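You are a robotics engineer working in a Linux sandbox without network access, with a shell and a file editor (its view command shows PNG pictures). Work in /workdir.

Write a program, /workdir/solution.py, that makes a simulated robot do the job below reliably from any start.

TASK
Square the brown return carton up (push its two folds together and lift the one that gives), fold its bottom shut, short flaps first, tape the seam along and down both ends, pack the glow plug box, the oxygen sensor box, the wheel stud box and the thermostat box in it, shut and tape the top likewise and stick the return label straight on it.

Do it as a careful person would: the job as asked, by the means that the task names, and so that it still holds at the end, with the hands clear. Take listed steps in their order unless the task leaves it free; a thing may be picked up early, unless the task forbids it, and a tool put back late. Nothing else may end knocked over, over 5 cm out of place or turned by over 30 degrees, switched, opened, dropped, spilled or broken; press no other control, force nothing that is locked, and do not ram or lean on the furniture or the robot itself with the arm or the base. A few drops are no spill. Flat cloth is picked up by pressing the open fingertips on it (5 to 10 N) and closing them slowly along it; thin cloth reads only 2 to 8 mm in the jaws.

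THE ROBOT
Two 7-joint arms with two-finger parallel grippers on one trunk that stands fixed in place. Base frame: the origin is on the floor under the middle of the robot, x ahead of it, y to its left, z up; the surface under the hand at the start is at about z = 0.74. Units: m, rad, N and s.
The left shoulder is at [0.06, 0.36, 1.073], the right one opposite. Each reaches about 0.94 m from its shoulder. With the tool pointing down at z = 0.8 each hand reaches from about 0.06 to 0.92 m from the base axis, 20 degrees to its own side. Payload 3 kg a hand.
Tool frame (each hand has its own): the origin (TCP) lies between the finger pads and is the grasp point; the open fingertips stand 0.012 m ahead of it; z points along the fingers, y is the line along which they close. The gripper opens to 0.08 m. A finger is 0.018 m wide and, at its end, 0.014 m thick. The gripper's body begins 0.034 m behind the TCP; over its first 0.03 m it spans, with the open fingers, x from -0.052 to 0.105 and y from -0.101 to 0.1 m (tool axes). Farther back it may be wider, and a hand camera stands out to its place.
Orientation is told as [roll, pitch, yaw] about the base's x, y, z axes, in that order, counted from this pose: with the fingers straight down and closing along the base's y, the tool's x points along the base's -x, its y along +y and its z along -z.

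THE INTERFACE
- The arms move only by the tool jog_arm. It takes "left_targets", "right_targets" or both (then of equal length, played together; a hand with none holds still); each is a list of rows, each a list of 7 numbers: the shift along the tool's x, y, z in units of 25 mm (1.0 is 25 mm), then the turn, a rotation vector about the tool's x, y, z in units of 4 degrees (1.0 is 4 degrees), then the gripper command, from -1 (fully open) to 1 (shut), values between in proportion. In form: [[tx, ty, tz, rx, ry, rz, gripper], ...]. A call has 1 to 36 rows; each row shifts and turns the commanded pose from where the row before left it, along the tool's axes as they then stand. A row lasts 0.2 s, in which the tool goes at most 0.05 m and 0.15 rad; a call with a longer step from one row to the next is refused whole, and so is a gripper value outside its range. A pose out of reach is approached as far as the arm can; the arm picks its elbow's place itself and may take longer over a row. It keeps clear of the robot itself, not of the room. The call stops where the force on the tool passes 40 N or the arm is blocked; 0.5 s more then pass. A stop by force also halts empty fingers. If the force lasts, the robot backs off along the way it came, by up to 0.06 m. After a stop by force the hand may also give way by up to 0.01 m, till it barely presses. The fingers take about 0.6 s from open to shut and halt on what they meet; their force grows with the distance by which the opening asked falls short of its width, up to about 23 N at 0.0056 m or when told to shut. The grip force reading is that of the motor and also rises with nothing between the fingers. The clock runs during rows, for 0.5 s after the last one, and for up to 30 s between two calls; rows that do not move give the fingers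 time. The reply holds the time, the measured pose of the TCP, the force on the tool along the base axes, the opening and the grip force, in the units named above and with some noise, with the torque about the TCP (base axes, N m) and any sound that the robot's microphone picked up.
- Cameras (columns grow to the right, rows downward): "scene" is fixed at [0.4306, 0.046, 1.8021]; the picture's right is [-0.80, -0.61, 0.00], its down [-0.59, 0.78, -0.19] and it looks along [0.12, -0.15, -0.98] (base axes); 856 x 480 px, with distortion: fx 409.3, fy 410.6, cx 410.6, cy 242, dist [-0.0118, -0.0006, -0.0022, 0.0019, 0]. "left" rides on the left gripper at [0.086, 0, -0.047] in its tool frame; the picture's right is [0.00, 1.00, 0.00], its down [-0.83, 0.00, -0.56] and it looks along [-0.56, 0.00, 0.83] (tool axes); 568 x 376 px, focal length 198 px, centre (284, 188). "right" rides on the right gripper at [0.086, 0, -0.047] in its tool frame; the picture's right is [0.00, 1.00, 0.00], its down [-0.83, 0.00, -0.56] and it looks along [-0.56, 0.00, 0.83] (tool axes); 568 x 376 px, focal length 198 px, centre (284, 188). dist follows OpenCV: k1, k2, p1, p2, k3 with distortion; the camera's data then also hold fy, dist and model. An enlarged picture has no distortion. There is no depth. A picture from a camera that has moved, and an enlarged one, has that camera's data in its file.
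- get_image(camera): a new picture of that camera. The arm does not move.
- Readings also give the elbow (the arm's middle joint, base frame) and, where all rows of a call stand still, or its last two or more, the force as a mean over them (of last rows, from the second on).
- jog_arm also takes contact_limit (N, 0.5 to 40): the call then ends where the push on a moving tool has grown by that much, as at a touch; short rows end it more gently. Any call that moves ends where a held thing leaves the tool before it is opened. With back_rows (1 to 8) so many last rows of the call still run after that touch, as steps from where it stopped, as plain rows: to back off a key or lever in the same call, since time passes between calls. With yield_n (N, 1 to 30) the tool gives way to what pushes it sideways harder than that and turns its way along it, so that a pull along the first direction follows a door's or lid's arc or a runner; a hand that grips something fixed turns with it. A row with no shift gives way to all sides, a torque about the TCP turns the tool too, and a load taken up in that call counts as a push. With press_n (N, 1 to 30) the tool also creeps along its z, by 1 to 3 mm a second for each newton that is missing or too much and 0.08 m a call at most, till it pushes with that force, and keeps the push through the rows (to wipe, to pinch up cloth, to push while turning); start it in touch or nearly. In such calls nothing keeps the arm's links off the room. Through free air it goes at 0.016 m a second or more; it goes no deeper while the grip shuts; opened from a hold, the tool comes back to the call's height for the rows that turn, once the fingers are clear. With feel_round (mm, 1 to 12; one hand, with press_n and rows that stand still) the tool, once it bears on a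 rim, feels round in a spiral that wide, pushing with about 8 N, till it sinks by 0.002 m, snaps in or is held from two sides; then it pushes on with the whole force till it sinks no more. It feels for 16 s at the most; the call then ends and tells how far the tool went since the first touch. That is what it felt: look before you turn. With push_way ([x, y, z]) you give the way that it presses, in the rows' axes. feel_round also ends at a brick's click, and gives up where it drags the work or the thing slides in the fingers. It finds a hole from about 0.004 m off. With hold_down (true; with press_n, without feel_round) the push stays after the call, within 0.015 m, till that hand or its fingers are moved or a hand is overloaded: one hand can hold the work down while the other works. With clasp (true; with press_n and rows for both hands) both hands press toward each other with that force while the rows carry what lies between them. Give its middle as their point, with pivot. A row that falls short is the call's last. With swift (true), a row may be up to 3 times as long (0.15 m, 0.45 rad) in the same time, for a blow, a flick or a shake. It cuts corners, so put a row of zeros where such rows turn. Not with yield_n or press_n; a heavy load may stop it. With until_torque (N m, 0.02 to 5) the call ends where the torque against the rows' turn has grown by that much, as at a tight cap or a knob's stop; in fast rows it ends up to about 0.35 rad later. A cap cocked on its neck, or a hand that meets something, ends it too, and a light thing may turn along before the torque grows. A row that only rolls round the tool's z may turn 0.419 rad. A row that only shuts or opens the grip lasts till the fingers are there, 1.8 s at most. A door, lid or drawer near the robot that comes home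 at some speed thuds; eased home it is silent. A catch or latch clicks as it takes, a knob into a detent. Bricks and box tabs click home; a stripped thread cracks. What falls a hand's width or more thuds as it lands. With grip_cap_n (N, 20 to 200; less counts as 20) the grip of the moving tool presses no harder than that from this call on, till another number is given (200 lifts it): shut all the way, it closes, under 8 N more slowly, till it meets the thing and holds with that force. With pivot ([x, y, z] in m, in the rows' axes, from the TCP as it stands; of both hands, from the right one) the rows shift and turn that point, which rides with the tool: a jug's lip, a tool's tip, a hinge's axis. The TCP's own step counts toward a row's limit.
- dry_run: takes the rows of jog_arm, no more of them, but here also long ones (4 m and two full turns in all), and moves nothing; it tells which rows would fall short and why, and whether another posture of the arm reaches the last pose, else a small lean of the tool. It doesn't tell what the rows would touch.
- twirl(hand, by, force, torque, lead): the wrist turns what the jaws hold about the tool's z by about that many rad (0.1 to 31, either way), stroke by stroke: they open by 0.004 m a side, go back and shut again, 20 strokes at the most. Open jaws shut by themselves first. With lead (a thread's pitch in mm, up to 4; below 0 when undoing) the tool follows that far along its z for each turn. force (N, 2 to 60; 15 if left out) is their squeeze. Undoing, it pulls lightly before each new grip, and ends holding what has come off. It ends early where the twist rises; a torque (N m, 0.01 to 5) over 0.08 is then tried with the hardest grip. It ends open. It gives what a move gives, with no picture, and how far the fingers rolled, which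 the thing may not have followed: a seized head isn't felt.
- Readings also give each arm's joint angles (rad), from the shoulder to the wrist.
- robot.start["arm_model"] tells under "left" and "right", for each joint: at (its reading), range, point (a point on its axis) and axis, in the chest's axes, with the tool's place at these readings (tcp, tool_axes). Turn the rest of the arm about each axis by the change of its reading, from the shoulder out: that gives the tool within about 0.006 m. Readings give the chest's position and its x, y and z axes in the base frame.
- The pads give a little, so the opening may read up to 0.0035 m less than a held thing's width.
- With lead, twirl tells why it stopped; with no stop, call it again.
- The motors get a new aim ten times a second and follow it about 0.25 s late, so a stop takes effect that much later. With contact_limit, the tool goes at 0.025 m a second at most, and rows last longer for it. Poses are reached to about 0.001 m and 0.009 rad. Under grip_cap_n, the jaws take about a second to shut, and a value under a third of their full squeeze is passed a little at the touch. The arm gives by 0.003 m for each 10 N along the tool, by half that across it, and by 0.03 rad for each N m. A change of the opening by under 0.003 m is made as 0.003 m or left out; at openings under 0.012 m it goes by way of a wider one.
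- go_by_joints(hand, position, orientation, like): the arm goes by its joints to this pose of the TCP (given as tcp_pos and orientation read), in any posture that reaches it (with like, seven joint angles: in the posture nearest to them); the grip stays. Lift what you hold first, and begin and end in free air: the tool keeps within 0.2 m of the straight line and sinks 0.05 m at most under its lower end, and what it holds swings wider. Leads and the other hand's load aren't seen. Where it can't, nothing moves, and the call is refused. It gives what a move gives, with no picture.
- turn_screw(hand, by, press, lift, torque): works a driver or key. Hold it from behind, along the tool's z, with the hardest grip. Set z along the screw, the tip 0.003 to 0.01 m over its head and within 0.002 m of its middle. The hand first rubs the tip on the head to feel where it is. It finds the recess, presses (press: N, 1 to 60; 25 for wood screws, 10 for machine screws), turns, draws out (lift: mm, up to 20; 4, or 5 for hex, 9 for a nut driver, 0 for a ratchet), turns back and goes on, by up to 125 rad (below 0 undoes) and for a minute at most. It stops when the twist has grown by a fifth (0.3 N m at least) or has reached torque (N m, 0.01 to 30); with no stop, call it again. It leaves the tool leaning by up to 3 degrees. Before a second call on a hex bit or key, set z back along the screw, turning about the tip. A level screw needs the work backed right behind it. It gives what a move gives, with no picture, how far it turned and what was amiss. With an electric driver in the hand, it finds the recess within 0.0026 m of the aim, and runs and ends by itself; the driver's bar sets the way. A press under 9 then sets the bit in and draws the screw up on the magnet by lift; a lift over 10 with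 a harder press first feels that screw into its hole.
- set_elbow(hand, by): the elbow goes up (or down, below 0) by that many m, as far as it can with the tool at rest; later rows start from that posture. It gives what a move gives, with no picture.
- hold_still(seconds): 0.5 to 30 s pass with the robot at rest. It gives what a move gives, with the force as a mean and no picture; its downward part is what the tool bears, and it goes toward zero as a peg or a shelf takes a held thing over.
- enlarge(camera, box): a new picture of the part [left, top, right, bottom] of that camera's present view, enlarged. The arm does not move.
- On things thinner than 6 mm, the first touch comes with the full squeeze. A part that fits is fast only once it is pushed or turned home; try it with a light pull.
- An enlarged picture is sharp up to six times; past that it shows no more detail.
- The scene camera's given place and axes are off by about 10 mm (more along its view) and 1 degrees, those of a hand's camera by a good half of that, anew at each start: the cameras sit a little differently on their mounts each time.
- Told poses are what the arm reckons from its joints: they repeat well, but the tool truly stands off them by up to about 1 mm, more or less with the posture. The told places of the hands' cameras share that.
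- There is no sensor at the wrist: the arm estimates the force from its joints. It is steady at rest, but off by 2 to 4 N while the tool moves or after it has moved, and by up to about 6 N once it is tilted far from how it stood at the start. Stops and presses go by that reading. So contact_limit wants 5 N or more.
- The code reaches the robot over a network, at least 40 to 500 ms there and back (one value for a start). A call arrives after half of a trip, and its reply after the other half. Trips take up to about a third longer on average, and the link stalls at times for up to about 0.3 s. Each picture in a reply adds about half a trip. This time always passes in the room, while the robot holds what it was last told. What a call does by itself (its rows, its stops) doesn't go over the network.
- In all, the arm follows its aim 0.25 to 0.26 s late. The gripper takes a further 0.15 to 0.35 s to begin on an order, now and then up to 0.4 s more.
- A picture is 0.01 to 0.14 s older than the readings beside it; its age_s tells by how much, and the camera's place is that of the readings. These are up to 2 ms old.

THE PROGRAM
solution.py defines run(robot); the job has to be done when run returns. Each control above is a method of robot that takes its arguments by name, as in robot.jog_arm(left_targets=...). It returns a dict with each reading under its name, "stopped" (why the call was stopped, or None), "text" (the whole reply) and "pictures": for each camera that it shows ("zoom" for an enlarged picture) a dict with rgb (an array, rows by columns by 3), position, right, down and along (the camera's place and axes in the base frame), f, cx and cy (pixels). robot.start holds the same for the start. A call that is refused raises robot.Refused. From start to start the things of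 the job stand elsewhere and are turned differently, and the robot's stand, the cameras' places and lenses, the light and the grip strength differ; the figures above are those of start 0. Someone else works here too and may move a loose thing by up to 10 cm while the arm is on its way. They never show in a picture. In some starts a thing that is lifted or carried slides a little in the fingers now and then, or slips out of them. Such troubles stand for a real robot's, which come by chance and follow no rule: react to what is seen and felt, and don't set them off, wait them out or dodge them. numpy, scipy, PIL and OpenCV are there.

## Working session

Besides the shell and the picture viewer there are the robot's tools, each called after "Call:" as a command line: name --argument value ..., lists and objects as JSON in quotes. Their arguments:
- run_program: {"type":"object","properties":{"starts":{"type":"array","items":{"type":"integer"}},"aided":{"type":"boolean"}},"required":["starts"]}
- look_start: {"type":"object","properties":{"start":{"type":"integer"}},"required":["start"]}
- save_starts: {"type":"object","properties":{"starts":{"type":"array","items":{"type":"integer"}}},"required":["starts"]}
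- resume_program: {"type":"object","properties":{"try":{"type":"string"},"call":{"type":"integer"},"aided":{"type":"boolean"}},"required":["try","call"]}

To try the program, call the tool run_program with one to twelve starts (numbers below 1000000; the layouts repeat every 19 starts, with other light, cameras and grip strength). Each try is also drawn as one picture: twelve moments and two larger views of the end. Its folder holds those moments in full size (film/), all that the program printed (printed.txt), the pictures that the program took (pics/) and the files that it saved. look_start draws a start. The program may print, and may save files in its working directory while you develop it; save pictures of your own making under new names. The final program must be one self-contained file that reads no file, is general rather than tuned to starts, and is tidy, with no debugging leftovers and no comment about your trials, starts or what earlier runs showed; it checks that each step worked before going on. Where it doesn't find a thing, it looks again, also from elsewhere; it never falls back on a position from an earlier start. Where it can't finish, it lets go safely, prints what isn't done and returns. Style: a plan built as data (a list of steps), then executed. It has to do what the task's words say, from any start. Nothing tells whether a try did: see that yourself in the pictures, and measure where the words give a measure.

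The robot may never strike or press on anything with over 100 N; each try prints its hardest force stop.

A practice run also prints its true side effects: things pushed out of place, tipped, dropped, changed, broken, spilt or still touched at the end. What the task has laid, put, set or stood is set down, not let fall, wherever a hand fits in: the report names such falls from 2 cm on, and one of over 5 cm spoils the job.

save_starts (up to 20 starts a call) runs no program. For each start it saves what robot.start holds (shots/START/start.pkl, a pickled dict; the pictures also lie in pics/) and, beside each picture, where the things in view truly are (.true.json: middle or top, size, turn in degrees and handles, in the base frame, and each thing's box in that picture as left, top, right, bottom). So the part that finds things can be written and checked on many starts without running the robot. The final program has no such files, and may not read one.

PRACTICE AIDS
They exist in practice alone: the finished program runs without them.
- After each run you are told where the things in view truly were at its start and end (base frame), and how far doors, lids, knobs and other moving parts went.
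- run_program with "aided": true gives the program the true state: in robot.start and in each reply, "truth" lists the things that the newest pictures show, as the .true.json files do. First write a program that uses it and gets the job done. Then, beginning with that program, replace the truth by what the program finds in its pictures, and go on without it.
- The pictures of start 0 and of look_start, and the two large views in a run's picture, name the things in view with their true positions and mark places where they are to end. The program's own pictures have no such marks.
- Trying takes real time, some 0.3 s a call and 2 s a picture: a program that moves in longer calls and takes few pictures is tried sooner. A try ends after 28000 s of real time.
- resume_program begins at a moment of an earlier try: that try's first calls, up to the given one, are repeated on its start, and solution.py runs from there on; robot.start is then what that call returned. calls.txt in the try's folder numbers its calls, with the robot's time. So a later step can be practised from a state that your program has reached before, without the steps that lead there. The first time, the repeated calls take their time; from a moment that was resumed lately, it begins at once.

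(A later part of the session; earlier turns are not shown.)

```bash
cd /workdir; cat src/b_4finders.py src/c_1survey.py
```

```text
# ---------------------------------------------------------------- finding the things

BLANK = np.array([(x, y, z) for x in (-0.135, 0.135) for y, z in ((-0.2865, 0.011), (0.118, 0.003))])
LABEL = lattice([-0.057, 0.057], [-0.038, 0.038], [0])
FEEDER_HEIGHT = 0.075
HUB = np.array([0.0375, 0.0095, 0.054])
GUN_RED = [HUB + 0.037 * np.column_stack([cos(np.arange(0, 360, 15)), sin(np.arange(0, 360, 15)), np.zeros(24)]),
           lattice([-0.151, -0.025], [-0.028, -0.006], [0.016, 0.039])]
WHOLE_TABLE = (0.65, -0.15), 0.75
METAL, TAPE, RED = range(3)
RING = np.column_stack([cos(np.arange(0, 360, 20)), sin(np.arange(0, 360, 20)), np.zeros(18)])
GUN_BODY = [(RED, lattice([-0.152, -0.02], [-0.0275, -0.0065], [-0.019, 0.015])),
            (TAPE, np.vstack([[0.036, 0.009, -0.025] + 0.053 * RING, [0.036, 0.009, 0.023] - 0.053 * RING])),
            (TAPE, np.array([(x, y, z) for x, y in ((0.083, 0.035), (0.133, -0.058)) for z in (-0.025, 0.023)]))]
GUN_POINTS = np.vstack([corners for _, corners in GUN_BODY] + [ROLLER])
GUN_FACE = [(RED, [0.036, 0.009, 0.025] + 0.036 * RING)]
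GUN_BACK = [(RED, [0.036, 0.009, -0.025] + 0.036 * RING),
            (METAL, np.array([(x, y, -0.028) for x, y in ((-0.038, -0.03), (-0.038, 0.025), (0.067, 0.025), (0.151, -0.046), (0.144, -0.056))]))]


def rigid(*parts):
    """The shape of parts that lie at some place and heading."""
    return lambda x, y, yaw: [Frame((x, y), yaw).place(part) for part in parts]


def best_of(findings, least):
    share, found = max(findings, key=lambda finding: finding[0], default=(0, None))
    return found if share > least else None


def spots_of(view, height, least, most, pick):
    """The middles of the patches of about the right area that pick marks anywhere on the table."""
    chart = Map(view, WHOLE_TABLE[0], height, WHOLE_TABLE[1], 0.0025)
    return [chart.points[patch].mean(axis=0) for patch in chart.patches(pick(chart), least) if patch.sum() * chart.cell ** 2 < most]


def paper(chart):
    return chart.smoothed((chart.light > 1.45) & (chart.strength < 0.3), cv2.MORPH_CLOSE, 0.005)


def box_colour(name, strictness=1.0, stripe=0.0):
    """Marks a box's colour, with the white within a stripe's width of it."""
    def pick(chart):
        mask = chart.smoothed(chart.coloured(name, strictness), cv2.MORPH_OPEN, 0.002)
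        mask |= chart.smoothed(mask, cv2.MORPH_DILATE, 2 * stripe) & (chart.light > 1.25) & (chart.strength < 0.33)
        return chart.smoothed(mask, cv2.MORPH_CLOSE, 0.016)
    return pick


def find_box(view, name, near, least=0.87):
    """The box near a spot, on whichever face it lies; if it does not stand out, its colour is taken more strictly."""
    chart, findings = Map(view, near, 0.04, 0.11, 0.0006), []
    length, width, height = BOXES[name]
    shown, counted = chart.shown, (chart.strength < 0.2) & (chart.light > 0.3) & (chart.light < 1.45)
    counted[::2, ::2] = True  # What may be print or a dim side counts only a quarter as much as bare table.
    for strictness in (1.0, 1.2, 1.4, 1.6):
        chart.shown = shown
        for patch in [patch for stripe in (0, 0.016) for patch in chart.patches(box_colour(name, strictness, stripe)(chart), 0.0009, convex=True)]:
            x, y, yaw = chart.rectangle(patch)
            chart.shown = shown & (patch | counted)
            for favour, size in ((0.04, (length, width, height)), (0, (length, height, width)), (0, (width, height, length))):
                shape = rigid(lattice([-0.5, 0.5], [-0.5, 0.5], [0, 1]) * size)
                for quarter in (0, 90) if size[0] < 0.07 else (0,):
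                    values, share = chart.fit(patch, shape, (x, y, yaw + quarter), (0.004, 0.004, 6))
                    if view.shows(shape(*values)[0]).all():
                        findings.append((share + favour, Block(Frame(values, values[2]), size)))
        if best_of(findings, least):
            break
    return best_of(findings, least)


def shows_inside(view, carton, name):
    chart = Map(view, carton.o, 0.045, 0.16, 0.001)
    inside = (np.abs(carton.local(chart.points)[..., :2]) < [WIDTH, LENGTH]).all(axis=2)
    return (chart.smoothed(chart.coloured(name, 1.3), cv2.MORPH_OPEN, 0.002) & inside).sum() * chart.cell ** 2 > 0.0008


def bare_board(chart):
    return chart.smoothed(chart.smoothed(chart.coloured('board') & (chart.strength < 0.7), cv2.MORPH_CLOSE, 0.012), cv2.MORPH_OPEN, 0.012)


def find_blank(view, near):
    """The flat carton near a spot, its origin in the middle of its left long wall."""
    chart, findings = Map(view, near, 0.01, 0.33, 0.001), []
    for patch in chart.patches(bare_board(chart), 0.05):
        x, y, yaw = chart.rectangle(patch)
        guess = Frame((x, y), wrap(yaw - 90, 180)).shifted(0, -BLANK[:, 1].mean())
        values, share = chart.fit(patch, rigid(BLANK), (*guess.o[:2], guess.yaw), (0.008, 0.008, 3))
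        findings.append((share, Frame(values, values[2])))
    return best_of(findings, 0.85)


def find_label(view, near, height=FEEDER_HEIGHT):
    """The label near a spot, its x along its length."""
    chart, findings = Map(view, near, height, 0.12, 0.0006), []
    for patch in chart.patches(paper(chart), 0.005):
        patch = chart.smoothed(patch, cv2.MORPH_OPEN, 0.012)
        if patch.any():
            values, share = chart.fit(patch, rigid(LABEL + UP * height), chart.rectangle(patch), (0.003, 0.003, 3))
            findings.append((share, Frame(values, wrap(values[2], 180))))
    return best_of(findings, 0.88)


def find_label_on_feeder(view, near):
    label = find_label(view, near)
    if label is None:
        return None
    chart = Map(view, label.at(0.072, 0), FEEDER_HEIGHT, 0.006, 0.002)
    return label if np.median(chart.light) < 0.8 and np.median(chart.strength) < 0.3 else None


def hub_spots(view):
    def hub(chart):
        return chart.smoothed(chart.smoothed(chart.coloured('red'), cv2.MORPH_CLOSE, 0.008), cv2.MORPH_OPEN, 0.056)
    return spots_of(view, HUB[2], 0.002, 0.007, hub)


def find_gun(view, near):
    """The tape gun whose red hub is near a spot."""
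    chart = Map(view, near, HUB[2], 0.22, 0.001)
    red, shape = chart.smoothed(chart.coloured('red'), cv2.MORPH_CLOSE, 0.004), rigid(*GUN_RED)
    guesses = [(*Frame(near, yaw).at(*-HUB)[:2], yaw) for yaw in range(-180, 180, 5)]
    guess = max(guesses, key=lambda values: (chart.draw(shape(*values)) & red).sum())
    red &= chart.smoothed(chart.draw(shape(*guess)), cv2.MORPH_DILATE, 0.03)
    values, share = chart.fit(red, shape, guess, (0.004, 0.004, 3))
    gun = Frame(values, values[2])
    return gun if share > 0.75 and view.shows(np.array([gun.at(*HUB), gun.at(-0.09, -0.017, 0.04)])).all() else None


def red_spots(view):
    """The red patches that have tape beside them."""
    def beside_tape(chart):
        tape = chart.smoothed(chart.smoothed(chart.coloured('tape'), cv2.MORPH_OPEN, 0.008), cv2.MORPH_DILATE, 0.14)
        return chart.smoothed(chart.smoothed(chart.coloured('red'), cv2.MORPH_OPEN, 0.008) & tape, cv2.MORPH_DILATE, 0.05)
    return spots_of(view, 0.04, 0.003, 0.06, beside_tape)


def paint_gun(chart, gun):
    """The cells where a gun at this pose would show red, and those where it would show tape."""
    eye = (chart.eye - gun.p) @ gun.R
    parts = sorted(GUN_BODY, key=lambda part: -np.linalg.norm(part[1][0] + part[1][-1] - 2 * eye))
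    cells = np.zeros(chart.shown.shape, np.uint8)
    for paint, corners in parts + GUN_FACE * int(eye[2] > 0.026) + GUN_BACK * int(eye[2] < -0.029):
        chart.draw([corners @ gun.R.T + gun.p], cells, paint)
    return cells


def middle_of_red(charts, paintings):
    """The point nearest to the rays through the middle of the red in each picture."""
    rays = [chart.points[cells == RED].sum(axis=0) - chart.eye * (cells == RED).sum() - UP * 1e-9 for chart, cells in zip(charts, paintings)]
    across = [np.eye(3) - np.outer(ray, ray) / (ray @ ray) for ray in rays]
    return np.linalg.lstsq(sum(across), sum(A @ chart.eye for A, chart in zip(across, charts)), rcond=None)[0]


def find_fallen_gun(views, near):
    """The middle and the axes of a tape gun that lies anyhow near a spot, from pictures from several sides."""
    def fitter(cell):
        charts = [Map(view, near, 0.04, 0.24, cell) for view in views]
        seen = [np.uint8(RED * chart.coloured('red') + TAPE * chart.coloured('tape')) for chart in charts]

        def counts(gun):
            painted = [paint_gun(chart, gun) * chart.shown for chart in charts]
            return sum(int(drawn[drawn == cells].sum()) for drawn, cells in zip(painted, seen)), sum(int(drawn.sum()) for drawn in painted)

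        def misfit(gun):
            right, drawn = counts(gun)
            return (drawn - 2 * right) * cell ** 2

        def refine(gun):
            def moved(by):
                return Pose(gun.p + by[:3], gun.R @ turn(by[3:]))
            return moved(descend(lambda by: misfit(moved(by)), np.zeros(6), np.array([3, 3, 3, 80, 50, 50]) * cell))
        return charts, seen, counts, misfit, refine

    charts, seen, _, misfit, refine = fitter(0.004)
    middle = middle_of_red(charts, seen)
    turns = Rotation.from_euler('xyz', lattice(np.arange(0, 360, 45), [-50, -25, 0, 25, 50], np.arange(0, 360, 20)) * D).as_matrix()
    guesses = [Pose(2 * middle - middle_of_red(charts, [paint_gun(chart, Pose(middle, R)) for chart in charts]), R) for R in turns]
    gun = min(map(refine, sorted(guesses, key=misfit)[:6]), key=misfit)
    _, _, counts, _, refine = fitter(0.0015)
    gun = refine(gun)
    right, drawn = counts(gun)
    log('   gun fit %.2f %.4f' % (right / max(drawn, 1), drawn * 0.0015 ** 2 / len(views)))
    return gun if right > 0.72 * drawn else None


def find_poster(view, front):
    """The large sheet that leans back at the far side of the table."""
    chart = Map(view, WHOLE_TABLE[0], 0, WHOLE_TABLE[1], 0.0025)
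    ahead = (np.abs(chart.points[..., 0] - front - 0.45) < 0.2) & (np.abs(chart.points[..., 1] + 0.25) < 0.5)
    for patch in chart.patches(chart.smoothed(paper(chart), cv2.MORPH_OPEN, 0.005) & ahead, 0.012)[:1]:
        points = chart.points[patch]
        left, right = (points[np.argmin(points @ [1, -0.6 * side, 0])] for side in SIDE.values())
        foot = Frame((left + right) / 2, np.arctan2(right[0] - left[0], left[1] - right[1]) / D)
        return Block(foot.shifted(0.1, 0), (0.2, np.linalg.norm(left - right), 0.28), lean=0.38)


def find_table(view, side):
    """How near the table's top comes and how far to that side it goes; the floor is browner than it."""
    chart = Map(view, view.eye, 0, 0.6, 0.005)
    x, y = chart.points[:, 0, 0], chart.points[0, :, 1]
    brown = np.clip(chart.tint @ [1, -1] - 0.09, -0.09, 0.09) * (chart.shown & (chart.strength < 0.33) & (chart.light < 1.5))
    front = x[np.argmax(np.cumsum(brown[:, np.abs(y + 0.2) < 0.45].sum(axis=1) + 0.01)[x < 0.7])]
    return front, y[::side][np.argmin(np.cumsum(brown[(x > front) & (x < front + 0.25)].sum(axis=0)[::side]))]


def lying_shape(ahead):
    """The carton on its side, open toward the robot, its top face shifted to the left by skew."""
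    def shape(x, y, yaw, skew):
        corners = lattice([-MIDDLE_TO_FLAP_END, ahead], [-LENGTH, LENGTH], [0, 2 * WIDTH])
        return [Frame((x, y), yaw).place(corners + (corners[:, 2:] / WIDTH - 1) * skew * EY)]
    return shape, ()


def standing_shape(end, *flaps):
    """The standing carton with its left, right, near and far flap at about these angles, its far wall shifted to the left by skew."""
    rim, play = RIM[end], np.where(np.array(flaps) < 0, 40, 12)

    def shape(x, y, yaw, skew, *angles):
        parts = [lattice([-WIDTH, WIDTH], [-LENGTH, LENGTH], [0, rim])]
        for out, angle in zip((EY, -EY, -EX, EX), np.clip(angles, flaps - play, flaps + play)):
            hinge = (out + np.outer([-1, 1], np.cross(UP, out))) * [WIDTH - 0.006, LENGTH - 0.006, 0] + out * 0.005 + UP * (rim - 0.002)
            parts.append(np.vstack([hinge, hinge + FLAP * (UP * cos(angle) - out * sin(angle))]))
        return [Frame((x, y), yaw).place(part + part[:, :1] / WIDTH * skew * EY) for part in parts]
    return shape, flaps


STATES = {'tube': lying_shape(MIDDLE_TO_FLAP_END), 'bottom open': standing_shape('bottom', 0, 0, 0, 0),
          'bottom half shut': standing_shape('bottom', 90, 90, 0, 0), 'bottom folded': standing_shape('bottom', 90, 90, 50, 50),
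          'bottom taped': standing_shape('bottom', 90, 90, 90, 90), 'on its side': lying_shape(MIDDLE_TO_SHUT),
          'top open': standing_shape('top', 0, 0, 0, 0), 'top wide open': standing_shape('top', -45, -45, -53, -41),
          'top half shut': standing_shape('top', 60, 60, -53, -41), 'one flap left': standing_shape('top', 90, 90, -53, 45),
          'top folded': standing_shape('top', 90, 90, 50, 50), 'top taped': standing_shape('top', 90, 90, 90, 90)}


def find_carton(view, near, shape, flaps, others):
    """The carton in some shape near a frame: its frame, how well the shape fits, its skew and the angles of its flaps."""
    chart = Map(view, near.o, 0.15, 0.36, 0.0015)
    board = chart.smoothed(chart.smoothed(chart.coloured('board'), cv2.MORPH_CLOSE, 0.006), cv2.MORPH_OPEN, 0.003)
    chart.shown &= ~chart.smoothed(chart.draw([block.corners() for block in others]), cv2.MORPH_DILATE, 0.008)
    for hull in chart.patches(board & chart.shown, 0.015, convex=True)[:1]:
        board |= chart.smoothed(hull, cv2.MORPH_DILATE, 0.004) & chart.smoothed(board | (chart.light < 0.5), cv2.MORPH_CLOSE, 0.006) & (chart.light < 0.6)
        chart.shown &= ~(hull & chart.smoothed(chart.smoothed(paper(chart), cv2.MORPH_CLOSE, 0.02), cv2.MORPH_DILATE, 0.004))
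    for patch in chart.patches(chart.smoothed(board & chart.shown, cv2.MORPH_DILATE, 0.009), 0.025)[:1]:
        drawn = chart.draw(shape(*near.o[:2], near.yaw, 0, *flaps)) > 0
        x, y, _ = near.o + chart.points[patch].mean(axis=0) - chart.points[drawn].mean(axis=0)
        values, share = chart.fit(patch, shape, (x, y, near.yaw, 0, *flaps), (0.006, 0.006, 4, 0.004) + (8,) * len(flaps))
        return Frame(values, values[2]), share, values[3], values[4:]
    return near, 0.0, 0.0, flaps


# ---------------------------------------------------------------- looking round

CALIBRATION = {'left': ((0.55, 0.25, 0.45, 40, 12), (0.45, 0.35, 0.45, -5, 0), (0.55, 0.2, 0.45, -45, 12), (0.55, 0.14, 0.35, -15, 25), (0.52, 0.2, 0.45, 0, 15)),
               'right': ((0.55, -0.5, 0.45, -30, 12), (0.45, -0.6, 0.45, 15, 0), (0.55, -0.45, 0.45, 50, 12), (0.55, -0.36, 0.35, 20, 25), (0.52, -0.5, 0.45, 0, 15))}
CARTON_VIEWS = ((0.56, 0, 5), (0.5, 65, -15), (0.56, -35, 10), (0.5, 35, -10))
SEARCH = {'left': ((0.13, 0), (0.25, -35), (-0.08, 0), (0.05, 30), (-0.25, -20)), 'right': ((-0.25, 0), (-0.55, 0), (-0.7, 25), (-0.4, -30), (0.0, 20))}


class Job:
    """The robot and what is known about the things so far."""

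    def __init__(self, robot):
        self.robot, self.arms = robot, Arms(robot)
        self.cameras, self.ends = {}, {}
        self.front = self.poster = self.label = self.gun = None
        self.blank = self.blank_goal = self.station = self.lying_place = self.carton = None
        self.state, self.gun_away, self.label_laid = 'flat', False, False
        self.boxes, self.taken_from, self.taped = {}, {}, set()

    def fixtures(self):
        """What has to stay where it is."""
        blocks = [Block(self.label.shifted(0.026, 0), (0.12, 0.118, FEEDER_HEIGHT)), Block(self.label, (0.114, 0.076, FEEDER_HEIGHT))]
        blocks += [Block(self.gun.shifted(x, y), size) for x, y, size in GUN_PARTS if not self.gun_away]
        return blocks + [self.poster] * bool(self.poster)

    def things(self, *but):
        return self.fixtures() + [box for name, box in self.boxes.items() if name not in but]


def bring(job, height=0.36, **goals):
    away = {hand: goal for hand, goal in goals.items() if np.linalg.norm(job.arms.aim[hand].p - goal.p) > 0.003}
    if away:
        job.arms.travel(height, **away)


def park(job, *hands):
    bring(job, **{hand: PARK[hand] for hand in hands or SIDE})


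def look(job, hand):
    return View(job.robot.get_image(camera=hand)['pictures'][hand], *job.cameras[hand])


def look_at(job, hand, *lookout):
    """A picture of a spot with one hand, the other being out of its way."""
    park(job, *(other for other in SIDE if other != hand))
    bring(job, **{hand: lookout_pose(hand, *lookout)})
    return look(job, hand)


def close_up(job, hand, view, spot, reach):
    """An enlarged picture of the part of a view that lies about a spot."""
    middle, half = view.pixels(spot), view.focal * reach / ((spot - view.eye) @ view.R[:, 2])
    box = np.clip([middle - half, middle + half], 0, view.size)
    part = View(job.robot.enlarge(camera=hand, box=[int(v) for v in box.ravel()])['pictures']['zoom'], *job.cameras[hand])
    points = grid(spot, EX, EY, reach, reach / 20)
    shared = view.shows(points) & part.shows(points)
    part.table = view.table * (part.sample(points)[shared].sum() + 1) / (view.sample(points)[shared].sum() + 1)
    return part


def calibrate(job):
    """Takes pictures from several sides, to learn how the cameras sit on the hands and where the table's edges are."""
    arms, shots, fronts = job.arms, {hand: [] for hand in SIDE}, []
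    for places in zip(*CALIBRATION.values()):
        arms.travel(0.33, **{hand: Pose([x, y, TABLE + z], upright(yaw, pitch), OPEN) for hand, (x, y, z, yaw, pitch) in zip(SIDE, places)})
        for hand in SIDE:
            shots[hand].append((job.robot.get_image(camera=hand)['pictures'][hand], arms.pose(hand).opened(OPEN)))
    for hand, side in SIDE.items():
        correction, agreeing = camera_correction(shots[hand])
        log(hand, agreeing, end=' ')
        if agreeing < 25:
            raise Trouble(f'the pictures of the {hand} camera do not fit together')
        view = View(shots[hand][-1][0], correction)
        view.table = table_colour(view)
        job.cameras[hand] = correction, view.table
        front, job.ends[hand] = find_table(view, side)
        fronts.append(front)
    job.front = float(np.mean(fronts))


def locate(job, name, hand, last, spots, find, reach):
    """Looks for a thing where it last was, and then from several places over the table."""
    lookouts = [(np.array([job.front + 0.22, y, TABLE]), 0.52, yaw) for y, yaw in SEARCH[hand]]
    for lookout in lookouts if last is None else [(last, 0.32 + reach / 2), *lookouts]:
        view = look_at(job, hand, *lookout)
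        for spot in sorted(spots(view), key=lambda spot: np.linalg.norm(spot - lookout[0])):
            found = find(close_up(job, hand, view, spot, reach), spot)
            if found:
                check(job, name, found, lookout[1:] if len(lookout) > 2 and last is not None else '')
                return found
    raise Trouble(f'the {name} is nowhere to be seen')


def locate_box(job, name):
    """Finds a box on the table, or strikes it off the list if it is in the carton."""
    if job.state == 'top wide open':
        park(job, 'right')
        bring(job, 0.25, left=inside_pose(job.carton, -0.05, 0, 0.25, 25, gap=OPEN))
        if shows_inside(look(job, 'left'), job.carton, name):
            check(job, name, job.carton, 'packed')
            del job.boxes[name]
            return
    last = job.boxes[name].frame.o if name in job.boxes else None
    job.boxes[name] = locate(job, name, 'left', last, lambda view: spots_of(view, 0.04, 0.0007, 0.009, box_colour(name)),
                             lambda view, spot: find_box(view, name, spot), 0.1)


def locate_label(job):
    job.label = locate(job, 'return label', 'left', job.label and job.label.at(0, 0, FEEDER_HEIGHT),
                       lambda view: spots_of(view, FEEDER_HEIGHT, 0.005, 0.012, paper), find_label_on_feeder, 0.12)


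def locate_gun(job):
    job.gun = locate(job, 'tape gun', 'right', job.gun and job.gun.o, hub_spots, find_gun, 0.22)


def locate_blank(job):
    job.blank = locate(job, 'flat carton', 'right', job.blank and job.blank.at(0, -0.085),
                       lambda view: spots_of(view, 0.01, 0.05, 0.2, bare_board), find_blank, 0.26)


def survey(job):
    locate_label(job)
    for name in BOXES:
        locate_box(job, name)
    job.poster = find_poster(look_at(job, 'right', np.array([job.front + 0.35, job.ends['left'] - 0.63, TABLE]), 0.52, 0, 5), job.front)
    locate_blank(job)
    locate_gun(job)


def agree(one, other, period=360, play=1.0):
    return np.linalg.norm(one.o - other.o) < 0.008 * play and abs(wrap(one.yaw - other.yaw, period)) < 7 * play


def see_carton(job, *states):
    """Finds the carton, in whichever of the states fits best, and looks anew for boxes that are no longer where they were."""
    totals, places = dict.fromkeys(states, 0.0), {}
    for height, yaw, steepest in CARTON_VIEWS:
        bring(job, right=lookout_pose('right', job.carton.at(0, 0, 0.15), height, job.carton.yaw + yaw, steepest),
              left=lookout_pose('left', np.array([job.front + 0.2, 0.24, TABLE]), 0.5) if job.boxes else PARK['left'])
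        view = look(job, 'right')
        for state in totals:
            carton, share, skew, angles = find_carton(view, job.carton, *STATES[state], job.things())
            check_carton(job, state, carton, share, skew, angles)
            totals[state] += share
            if share > 0.9 and abs(skew) < 0.014:
                places.setdefault(state, carton)
        best, *others = sorted(totals, key=totals.get, reverse=True)
        if best in places and all(totals[best] > totals[other] + 0.012 for other in others):
            job.carton, job.state = places[best], best
            check_carton(job, best)
            return notice_changes(job)
    raise Trouble('the carton does not have the shape that it should')


def notice_changes(job):
    view = look(job, 'left') if job.boxes else None
    for name, box in list(job.boxes.items()):
        seen = find_box(view, name, box.frame.o, least=0.7)
        if view.shows(box.corners()).all() and not (seen and agree(seen.frame, box.frame, 90, 1.6)):
            log('changed', name)
            locate_box(job, name)
    park(job)
```

```bash
cd /workdir; cat src/c_2layout.py src/c_3carton.py
```

```text
# ---------------------------------------------------------------- where to work

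ORIGIN = Frame((0, 0), 0)
STATION_X, STATION_Y = (0.485, 0.645), (-0.25, -0.15)


def sheet(x0, x1, y0, y1, z):
    return lattice(np.linspace(x0, x1, 12), np.linspace(y0, y1, 16), [z])


def low_points(poses, *more):
    """The points of the hands at these poses about the origin, and more, that are low enough to meet something."""
    points = np.vstack([ORIGIN.local(hand_points(pose)) for pose in poses] + list(more))
    return points[(points[:, 2] < 0.11) | (points[:, 0] > 0.15)]


def squaring_sweep():
    poses = [pose for stage in ((2, -0.008), (30,), (60,), (95,)) for pose in squaring_poses(ORIGIN, *stage)]
    poses += [rolled_pose(ORIGIN.shifted(0, -SHIFT - 0.01), WIDTH, 0, pinch_pose(0.05, back)) for back in (0, 0.04)]
    return low_points(poses, sheet(-0.14, 0.14, -0.315, 0.135, 0))


def station_sweep():
    poses = [rolled_pose(ORIGIN, MIDDLE_TO_FLAP_END, 0, clasp_pose(hand, off)) for hand in SIDE for off in (0, 0.02)]
    poses += [splay_pose(ORIGIN, hand, kind, -SPLAY[kind][hand]) for hand in SIDE for kind in SPLAY]
    return low_points(poses, sheet(-0.1, 0.1, -0.135, 0.135, 0), sheet(-0.175, 0.175, -0.21, 0.21, RIM['top'] - 0.015))


def closing_sweep():
    rim = RIM['top']
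    poses = [folding_pose(ORIGIN, hand, kind, rim, angle) for hand in SIDE for kind in SPLAY for angle in (-60, -30, 0, 30)]
    poses += [gun_pose(ORIGIN, LENGTH + y, rim + z, 70) for y, z in ((0.006, -0.045), (0.03, -0.045), (0.07, 0))]
    return low_points(poses + [seam_pose(ORIGIN, rim)], sheet(-0.03, 0.03, LENGTH, LENGTH + 0.2, rim - 0.06))


def laying_sweep():
    poses = [rolled_pose(ORIGIN, WIDTH + off, 90, clasp_pose(hand, off)) for hand in SIDE for off in (0, 0.012)]
    poses += [rolled_pose(ORIGIN, WIDTH, 0, pinch_pose(0.05, back)) for back in (0, 0.04)]
    return low_points(poses, sheet(-0.14, 0.06, -0.135, 0.135, 0))


def room_for(points, blocks):
    return min(block.distance(points) for block in blocks)


def in_the_way(job, points):
    return [name for name, box in job.boxes.items() if box.distance(points) < 0.014]


def sliding_sweep(blank, goal):
    return np.vstack([blank.toward(goal, share).place(sheet(-0.136, 0.136, -0.29, 0.12, 0)) for share in (0.25, 0.5, 0.75)])


def rolling_sweep(goal, station):
    tube = goal.shifted(0, -SHIFT - 0.01)
    return np.vstack([tube.toward(station.shifted(-0.1, 0), share).place(sheet(-0.14, 0.14, -0.13, 0.13, 0)) for share in (0.3, 0.6)])


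def crowding(lying):
    """How much too near the left wrist comes to the right arm's foot when it takes the lying carton there."""
    return max(0, 0.21 - np.linalg.norm((lying.at(-0.36, LENGTH) - SHOULDER['right'])[:2]))


def choose_station(job):
    """The spot for the standing carton: in reach of both arms, well on the table and clear of the fixtures."""
    sweep, closing, fixtures = station_sweep(), closing_sweep(), job.fixtures()

    def merit(station):
        points = station.place(sweep)
        room = min(room_for(points, fixtures), room_for(station.place(closing), fixtures), 0.025)
        far = np.linalg.norm((station.o - SHOULDER['left'])[:2])
        return (room - 2 * max(0, far - 0.775) - 2 * max(0, job.front + 0.125 - station.o[0])
                - 0.06 * np.linalg.norm(station.o[:2] - [0.58, -0.2]) - 0.001 * len(in_the_way(job, points)))

    spots = lattice(np.linspace(*STATION_X, 17), np.linspace(*STATION_Y, 9), [0])
    return max((Frame(spot, np.interp(spot[0], [0.48, 0.525, 0.56], [1, 2, 7])) for spot in spots), key=merit)


def choose_lying_place(job):
    """The spot near the station where the carton rests halfway through being turned over."""
    sweep, fixtures = laying_sweep(), job.fixtures()

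    def merit(place):
        return (min(room_for(place.place(sweep), fixtures), 0.022) - max(0, job.front + 0.1 - place.o[0]) - crowding(place)
                - 0.05 * np.linalg.norm(job.station.local(place.o) - [0.03, 0, 0]) - 0.0002 * abs(place.yaw - job.station.yaw))

    offsets = lattice(np.linspace(-0.03, 0.06, 7), np.linspace(-0.04, 0.06, 6), [-15, -10, -5, 0, 5, 10])
    return max((job.station.shifted(*offset) for offset in offsets), key=merit)


def choose_blank_goal(job):
    """The spot near the station where there is room to square the carton up."""
    sweep, fixtures = squaring_sweep(), job.fixtures()

    def merit(goal):
        points = np.vstack([goal.place(sweep), rolling_sweep(goal, job.station)])
        room = min(room_for(points, fixtures), room_for(sliding_sweep(job.blank, goal), fixtures) + 0.015, 0.022)
        reach = reach_room('left', squaring_poses(goal, 95)[0])
        off = job.station.local(goal.o)[:2] - [0.01, 0.09]
        return (room - max(0, 0.02 - reach) - max(0, job.front + 0.11 - goal.at(0, -0.1)[0]) - crowding(goal.shifted(0, -SHIFT))
                - 0.05 * np.linalg.norm(off) - 0.0002 * abs(goal.yaw - job.station.yaw) - 0.002 * len(in_the_way(job, points)))

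    offsets = lattice(np.linspace(-0.09, 0.09, 10), np.linspace(-0.04, 0.18, 12), [-20, -15, -10, -5, 0, 5, 10])
    return max((job.station.shifted(*offset) for offset in offsets), key=merit)


def lay_out_work(job):
    job.station = choose_station(job)
    job.blank_goal, job.lying_place = choose_blank_goal(job), choose_lying_place(job)
    log('station', np.round(job.station.o[:2], 3), 'goal', np.round(job.station.local(job.blank_goal.o)[:2], 2), round(job.blank_goal.yaw), 'lying', np.round(job.station.local(job.lying_place.o)[:2], 2), round(job.lying_place.yaw))


def whole_sweep(job):
    """All the room that the work on the carton still needs."""
    sweeps = [job.station.place(station_sweep()), job.lying_place.place(laying_sweep())]
    if job.state in ('flat', 'tube'):
        sweeps += [job.blank_goal.place(squaring_sweep()), sliding_sweep(job.blank, job.blank_goal), rolling_sweep(job.blank_goal, job.station)]
    return np.vstack(sweeps)


def open_carton(frame):
    return [Block(frame, (2 * WIDTH, 0.38, 0.17)), Block(frame, (0.32, 2 * LENGTH, 0.17))]


def around(job, name):
    """All that may be in the way of a hand at this box."""
    return job.things(name) + ([] if job.state == 'flat' else open_carton(job.carton))


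def grasp_merit(grasp, others):
    if wrist_room('left', grasp) < 15 or reach_room('left', grasp) < 0.01 or hand_points(grasp)[:, 2].min() < TABLE:
        return -1.0
    enough = 0.014 - 0.018 * abs(grasp.R[2, 1]) - 0.015 * max(0, -grasp.R[2, 0], grasp.R[2, 0] - sin(23))
    return min(clearance([grasp, grasp.raised(0.02)], others), enough) + 1e-5 * wrist_room('left', grasp)


def best_grasp(box, others, *styles):
    """The grasp of a box that leaves the most room to the others, and that room."""
    grasps = [grasp for style in styles for grasp in box_grasps(box, *style)]
    merits = [grasp_merit(grasp, others) for grasp in grasps]
    return grasps[int(np.argmax(merits))], max(merits)


def free_spot(job, name, grasp, sweep):
    """A place near a box where it is out of the way and can be taken up again, and the hand's pose there."""
    box, others = job.boxes[name], job.things(name)
    spots = lattice(np.arange(max(job.front + 0.065, 0.33), 0.9, 0.02), np.arange(-0.1, job.ends['left'] - 0.055, 0.02), [0, 45, -45, 90, -90])
    spots = sorted(spots, key=lambda spot: np.linalg.norm(spot[:2] - box.frame.o[:2]) + 0.0005 * abs(spot[2]))
    for margin, (x, y, yaw) in product((0.028, 0.017), spots):
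        there = Block(Frame((x, y), box.frame.yaw + yaw), box.size)
        if x > job.front + 0.42 or there.distance(sweep) < margin or min(there.gap_to(other) for other in others) < 1.25 * margin:
            continue
        pose = there.frame.pose(box.frame.local(grasp.p), box.frame.R.T @ grasp.R, grasp.gap)
        if grasp_merit(pose, around(job, name)) > 0.008 and best_grasp(there, others + open_carton(job.station), BERTHS[name][:2])[1] > 0.011:
            return there, pose
    raise Trouble(f'there is no free place for the {name}')


def spot_away_from(job, name):
    """Where the open carton would leave the most room to take a box that lies against it."""
    box, others = job.boxes[name], job.things(name)

    def merit(spot):
        bodies = [Block(job.carton.toward(spot, share), (2 * WIDTH, 2 * LENGTH, LID)) for share in (0.3, 1)]
        room = min(body.gap_to(other) for body in bodies for other in others + [box])
        return (min(best_grasp(box, others + open_carton(spot), *ANY_GRASP)[1], 0.01) + min(room, 0.005)
                - max(0, job.front + 0.06 - spot.o[0], STATION_X[0] - 0.04 - spot.o[0]) - 0.01 * np.linalg.norm(spot.o - job.station.o))

    return max((job.carton.shifted(x, y) for x in np.linspace(-0.09, 0.06, 6) for y in np.linspace(-0.12, 0.04, 5)), key=merit)


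def next_to_move(job, sweep):
    """The box to move next, if any is in the way or stands too close to be taken for packing."""
    names = list(job.boxes)
    cramped = [name for k, name in enumerate(names)
               if best_grasp(job.boxes[name], job.things(*names[:k + 1]) + open_carton(job.station), BERTHS[name][:2])[1] < 0.007]
    wanted = in_the_way(job, sweep) + cramped
    if not wanted:
        return None
    room = {name: best_grasp(box, job.things(name), *ANY_GRASP)[1] for name, box in job.boxes.items()}
    name = max(wanted, key=lambda name: (min(room[name], 0.005), job.boxes[name].frame.o[1]))
    if room[name] < 0.003:
        neighbours = [other for other in names if other != name and room[other] > 0.003 and job.boxes[other].gap_to(job.boxes[name]) < 0.06]
        return min(neighbours, key=lambda other: job.boxes[other].gap_to(job.boxes[name]), default=name)
    return name


# ---------------------------------------------------------------- shaping the carton

def both(make, values):
    return {hand: [make(hand, v) for v in values] for hand in SIDE}


def lift_hands(job, by, *hands):
    job.arms.move(**{hand: job.arms.aim[hand].raised(by) for hand in hands or SIDE})


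def bear_down(job, force, most, *hands):
    """Lowers the hands till each presses with about that force; gives how far each went."""
    arms, sunk = job.arms, dict.fromkeys(hands, 0.0)
    free = {hand: arms.force(hand)[2] for hand in hands}
    while True:
        missing = {hand: force - arms.force(hand)[2] + free[hand] for hand in hands}
        steps = {hand: min(0.003, lack / 3500) for hand, lack in missing.items() if lack > 2}
        if not steps:
            return sunk
        sunk = {hand: sunk[hand] + steps.get(hand, 0) for hand in hands}
        if max(sunk.values()) > most:
            raise Trouble('there is nothing firm under the fingers')
        arms.move(**{hand: arms.aim[hand].raised(-step) for hand, step in steps.items()})


def slide_blank(job):
    """Presses both hands on the flat carton and draws it to where it is to be squared up."""
    arms, goal = job.arms, job.blank_goal
    for _ in range(3):
        blank = job.blank
        if np.linalg.norm(blank.o - goal.o) < 0.01 and abs(blank.yaw - goal.yaw) < 2.5:
            return
        lean = next((lean for lean in (0, 10, 20) if reach_room('left', sliding_pose(blank, 'left', 0, lean)) > 0.02), 30)
        arms.travel(0.18, **{hand: sliding_pose(blank, hand, 0.04, lean) for hand in SIDE})
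        arms.move(**{hand: sliding_pose(blank, hand, 0.018, lean) for hand in SIDE}, step=0.008)
        sunk = bear_down(job, 12, 0.02, *SIDE)
        say(job, f'press {np.round(list(sunk.values()), 3)}')
        arms.move(**both(lambda hand, k: sliding_pose(blank.toward(goal, k), hand, 0.018 - sunk[hand], lean), (0.25, 0.5, 0.75, 1)),
                  step=0.012, swing=0.04)
        lift_hands(job, 0.06)
        locate_blank(job)
    raise Trouble('the flat carton does not follow the hands')


def square_up(job):
    """Pushes the two folds together, lifts the right one, and bends the tube past square so that it stays open."""
    slide_blank(job)
    arms, blank = job.arms, job.blank
    job.carton = blank.shifted(0, -SHIFT - 0.01)
    left, right = squaring_poses(blank, 2, -0.008)
    arms.travel(0.16, left=left.raised(0.04), right=right.raised(0.04))
    arms.move(left, right.at_height(0.014), step=0.01, contact_limit=10)
    arms.move(*map(list, zip(*(squaring_poses(blank, *stage) for stage in PUSHING))), step=0.004)
    for stage in LIFTING:
        if not arms.move(*squaring_poses(blank, *stage), step=0.006, must=False):
            arms.move(*squaring_poses(blank, *stage), step=0.003)
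        log(np.int32(np.round([*arms.force('left')[1:], *arms.force('right')[1:]])), end='')
    for press in (-0.03, -0.008, -0.004, -0.001, 0.002, 0.005):
        arms.move(right=hook_pose(blank, 95, press), step=0.004)
        if arms.force('right')[2] > 8:
            break
    say(job, f'hook{press}')
    away = arms.aim['left'].moved(blank.R @ [0, 0.05, 0.07])
    arms.move(left=[away, away.moved(blank.R @ [0, 0.17, 0.13])], step=0.025)
    arms.move(right=[hook_pose(blank, angle, press) for angle in (105, 115, 125, 132)], step=0.012)
    say(job, 'over', ['right'])
    arms.wait(6)
    arms.move(right=[hook_pose(blank, angle, press - 0.003) for angle in (125, 115, 105, 95)] + [hook_pose(blank, 85, -0.012)], step=0.015)
    arms.move(right=arms.aim['right'].moved(blank.R @ [0, -0.06, 0.03]))


def quarter_roll(job, grips, below, ahead, goal, drawn_by):
    """Rolls the held carton a quarter turn over its far edge, which is drawn to its place by that angle."""
    edges = job.carton.shifted(ahead, 0), goal.shifted(-below, 0)

    def at(hand, angle, lift):
        frame = edges[0].toward(edges[1], min(1, angle / drawn_by)).shifted(below * sin(angle) - ahead * cos(angle), 0)
        return rolled_pose(frame, below * cos(angle) + ahead * sin(angle) + lift, angle, grips[hand])

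    job.arms.move(**{hand: [at(hand, angle, 0.004) for angle in range(0, 91, 10)] for hand in grips}, step=0.012, swing=0.07)
    job.carton = goal
    job.arms.move(**{hand: at(hand, 90, -0.001) for hand in grips}, step=0.003)
    say(job, 'down', list(grips))


def stand_up(job, ahead):
    """Takes the lying carton by a near short flap and stands it on the station with that end up."""
    arms = job.arms

    def at(gap, back):
        return rolled_pose(job.carton, WIDTH, 0, pinch_pose(gap, back))

    park(job, 'right')
    arms.travel(0.27, left=Pose(at(0.05, 0.06).at_height(0.25).p, job.carton.R @ upright(180, 45), 0.05))
    arms.move(left=[at(0.05, 0.04).raised(0.06), at(0.05, 0.035)])
    arms.move(left=at(0.05, 0.0), step=0.012)
    arms.move(left=at(0.0, 0.0), grip_cap_n=FIRM)
    say(job, 'pinch', ['left'])
    if not 0.0015 < arms.gap('left') < 0.007:
        raise Trouble('the flap is not between the fingers')
    goal = job.station.shifted(-0.008, 0, -3) if job.state == 'tube' else job.station.shifted(0, 0, 3.5)
    quarter_roll(job, {'left': pinch_pose(0.0)}, WIDTH, ahead, goal, 50)
    for back in (0.0, 0.06):
        arms.move(left=rolled_pose(job.carton, ahead, 90, pinch_pose(0.04, back)), step=0.02)
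    arms.straighten('left')


def lay_down(job):
    """Clasps the end walls of the standing carton and lays it down with its open end toward the robot."""
    arms = job.arms

    def at(hand, off, lift=0.0):
        return rolled_pose(job.carton, MIDDLE_TO_FLAP_END + lift, 0, clasp_pose(hand, off))

    arms.travel(0.26, **{hand: at(hand, 0.04, 0.06) for hand in SIDE})
    arms.move(**both(at, (0.02,)))
    arms.move(**both(at, (0.002, -0.005)), step=0.005)
    say(job, 'clasp')
    if (arms.force('left') - arms.force('right')) @ job.carton.R[:, 1] < 6:
        raise Trouble('the carton is not between the hands')
    quarter_roll(job, {hand: clasp_pose(hand, -0.005) for hand in SIDE}, MIDDLE_TO_FLAP_END, WIDTH, job.lying_place, 90)
    arms.move(**both(lambda hand, off: rolled_pose(job.carton, WIDTH, 90, clasp_pose(hand, off)), (0.003, 0.012)), step=0.005)
    arms.move(**{hand: rolled_pose(job.carton, WIDTH + 0.06, 90, clasp_pose(hand, 0.05)) for hand in SIDE})
    arms.straighten(*SIDE)


def true_up(job, end):
    """Turns the standing carton back onto the station, if need be, by closing in on both end walls."""
    arms, (ahead, aside, _) = job.arms, job.station.local(job.carton.o)
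    if abs(job.carton.yaw - job.station.yaw) < 5 and abs(aside) < 0.015:
        return
    goal = job.station.shifted(ahead, 0)

    def at(frame, off, z=RIM[end] - 0.025):
        return {hand: seam_pose(frame, z, side * (LENGTH + 0.008 + off), 25 * side) for hand, side in SIDE.items()}

    arms.travel(RIM[end] + 0.12, **at(job.carton, 0.025, RIM[end] + 0.03))
    arms.move(**at(job.carton, 0.012), step=0.02)
    for off in (0.005, 0.0, 0.015):
        arms.move(**at(goal, off), step=0.005, swing=0.04)
    leave_flaps(job)
    job.carton = goal
    see_carton(job, job.state)


def way_under(pose):
    """The way in along the fingers to a pose at a flap."""
    return [pose.backed(0.06), pose]


def come_to_flaps(job, rim, poses):
    job.arms.travel(rim + 0.15, **{hand: way_under(pose)[0] for hand, pose in poses.items()})
    job.arms.move(**poses, step=0.025)


def leave_flaps(job, *hands):
    job.arms.move(**{hand: within_reach(hand, job.arms.aim[hand].moved(job.carton.R @ [0, 0.06 * SIDE[hand], 0.09])) for hand in hands or SIDE})


def tow_carton(job, goal):
    """Takes the open carton by its right flap and slides it along the table."""
    arms, start = job.arms, job.carton
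    park(job, 'left')
    come_to_flaps(job, RIM['top'], {'right': towing_pose(start, 0.06)})
    arms.move(right=towing_pose(start, 0.0), grip_cap_n=FIRM)
    say(job, 'tow', ['right'])
    arms.move(right=towing_pose(goal, 0.0), step=0.006, swing=0.03)
    say(job, 'towed', ['right'])
    arms.move(right=towing_pose(goal, 0.06))
    arms.move(right=towing_pose(goal, 0.06).backed(0.06))
    job.carton = goal
    see_carton(job, job.state)


def fold_short_flaps(job, end, start, depth, seconds):
    """Bends both short flaps in, so far and so long that they spring back only a little."""
    arms, rim = job.arms, RIM[end]

    def at(hand, angle):
        return folding_pose(job.carton, hand, 'short', rim, angle)

    come_to_flaps(job, rim, {hand: at(hand, start) for hand in SIDE})
    arms.move(**both(at, np.linspace(start, depth, 13)), step=0.01)
    say(job, 'short')
    arms.wait(seconds)
    arms.move(**both(at, (depth - 15, 90, 70, 50)), step=0.01)
    leave_flaps(job)


def fold_long_bottom_flaps(job):
    true_up(job, 'bottom')
    arms, rim = job.arms, RIM['bottom']

    def at(hand, angle):
        return folding_pose(job.carton, hand, 'long', rim, angle)

    come_to_flaps(job, rim, {hand: at(hand, -25) for hand in SIDE})
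    arms.move(**both(at, (-10, 5, 20, 40, 60, 75, 90)), step=0.01)
    say(job, 'long')
    arms.wait(8)
    arms.move(**both(at, (70, 45, 35)), step=0.012)
    leave_flaps(job)


def top_flap_poses(carton, hand, *angles):
    return [folding_pose(carton, hand, 'long', RIM['top'], angle, *{'left': (0.015, -8), 'right': (0.04, LONG_PITCH)}[hand]) for angle in angles]


def fold_far_top_flap(job):
    """The left hand keeps the short flaps down till the far long flap lies on them."""
    true_up(job, 'top')
    arms, carton, rim = job.arms, job.carton, RIM['top']
    under, = top_flap_poses(carton, 'right', -54)
    arms.travel(0.25, left=keeper_pose(carton, 0.24), right=within_reach('right', under.moved(carton.R @ [0, -0.14, 0.1])))
    arms.move(left=keeper_pose(carton.shifted(0.014, 0), 0.17), step=0.02)
    arms.move(left=[keeper_pose(carton.shifted(x, 0), rim + z) for x, z in ((0.014, 0.036), (0.005, 0.016), (0.001, -0.004))], step=0.008)
    snap(job, show=('carton',))
    arms.move(right=way_under(under), step=0.02)
    arms.move(right=top_flap_poses(carton, 'right', *range(-45, 76, 10)), step=0.01)
    say(job, 'far80')
    way_out = (-0.016, 0.005, 0.135, 8), (-0.02, 0.02, 0.162, 15), (-0.05, 0.05, 0.195, 15), (-0.06, 0.14, 0.23, 10)
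    arms.move(left=[keeper_pose(carton.shifted(x, y), z, roll) for x, y, z, roll in way_out], step=0.02)
    arms.move(right=top_flap_poses(carton, 'right', 90), step=0.006)
    arms.wait(3)
    arms.move(right=top_flap_poses(carton, 'right', 70, 45, 25), step=0.012)
    leave_flaps(job, 'right')


def fold_near_top_flap(job):
    """The right hand presses the far flap shut, and with it the short ones, while the left folds the near one."""
    arms, carton = job.arms, job.carton
    (under,), (far, *shutting) = top_flap_poses(carton, 'left', -64), top_flap_poses(carton, 'right', 25, 45, 70, 90)
    come_to_flaps(job, RIM['top'], {'right': far})
    arms.move(right=shutting + [shutting[-1].raised(-0.01)], step=0.008)
    arms.travel(0.22, left=under.moved(carton.R @ [-0.025, 0.14, 0.03]))
    arms.move(left=[under.moved(carton.R @ [-0.01, 0.04, 0]), under], step=0.02)
    arms.move(left=top_flap_poses(carton, 'left', *range(-50, 101, 10)), step=0.01)
    say(job, 'near')
    arms.wait(6)
    arms.move(**{hand: top_flap_poses(carton, hand, 70, 45, 25) for hand in SIDE}, step=0.012)
    leave_flaps(job)


def splay_flaps(job):
    """Bends the top flaps outward, to give the hand room for packing."""
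    arms = job.arms
    for kind, far in SPLAY.items():
        def at(hand, angle):
            return splay_pose(job.carton, hand, kind, max(angle, -far[hand]))

        arms.travel(0.25, **{hand: at(hand, 15).raised(0.06) for hand in SIDE})
        arms.move(**both(at, (15,)), step=0.02)
        arms.move(**both(at, (0, -15, -30, -45, -60, -78, -100)), step=0.01, contact_limit=22)
        say(job, 'splay')
        arms.wait(2)
        arms.move(**both(at, (-55, -35, -20)), step=0.012)
        leave_flaps(job)
```

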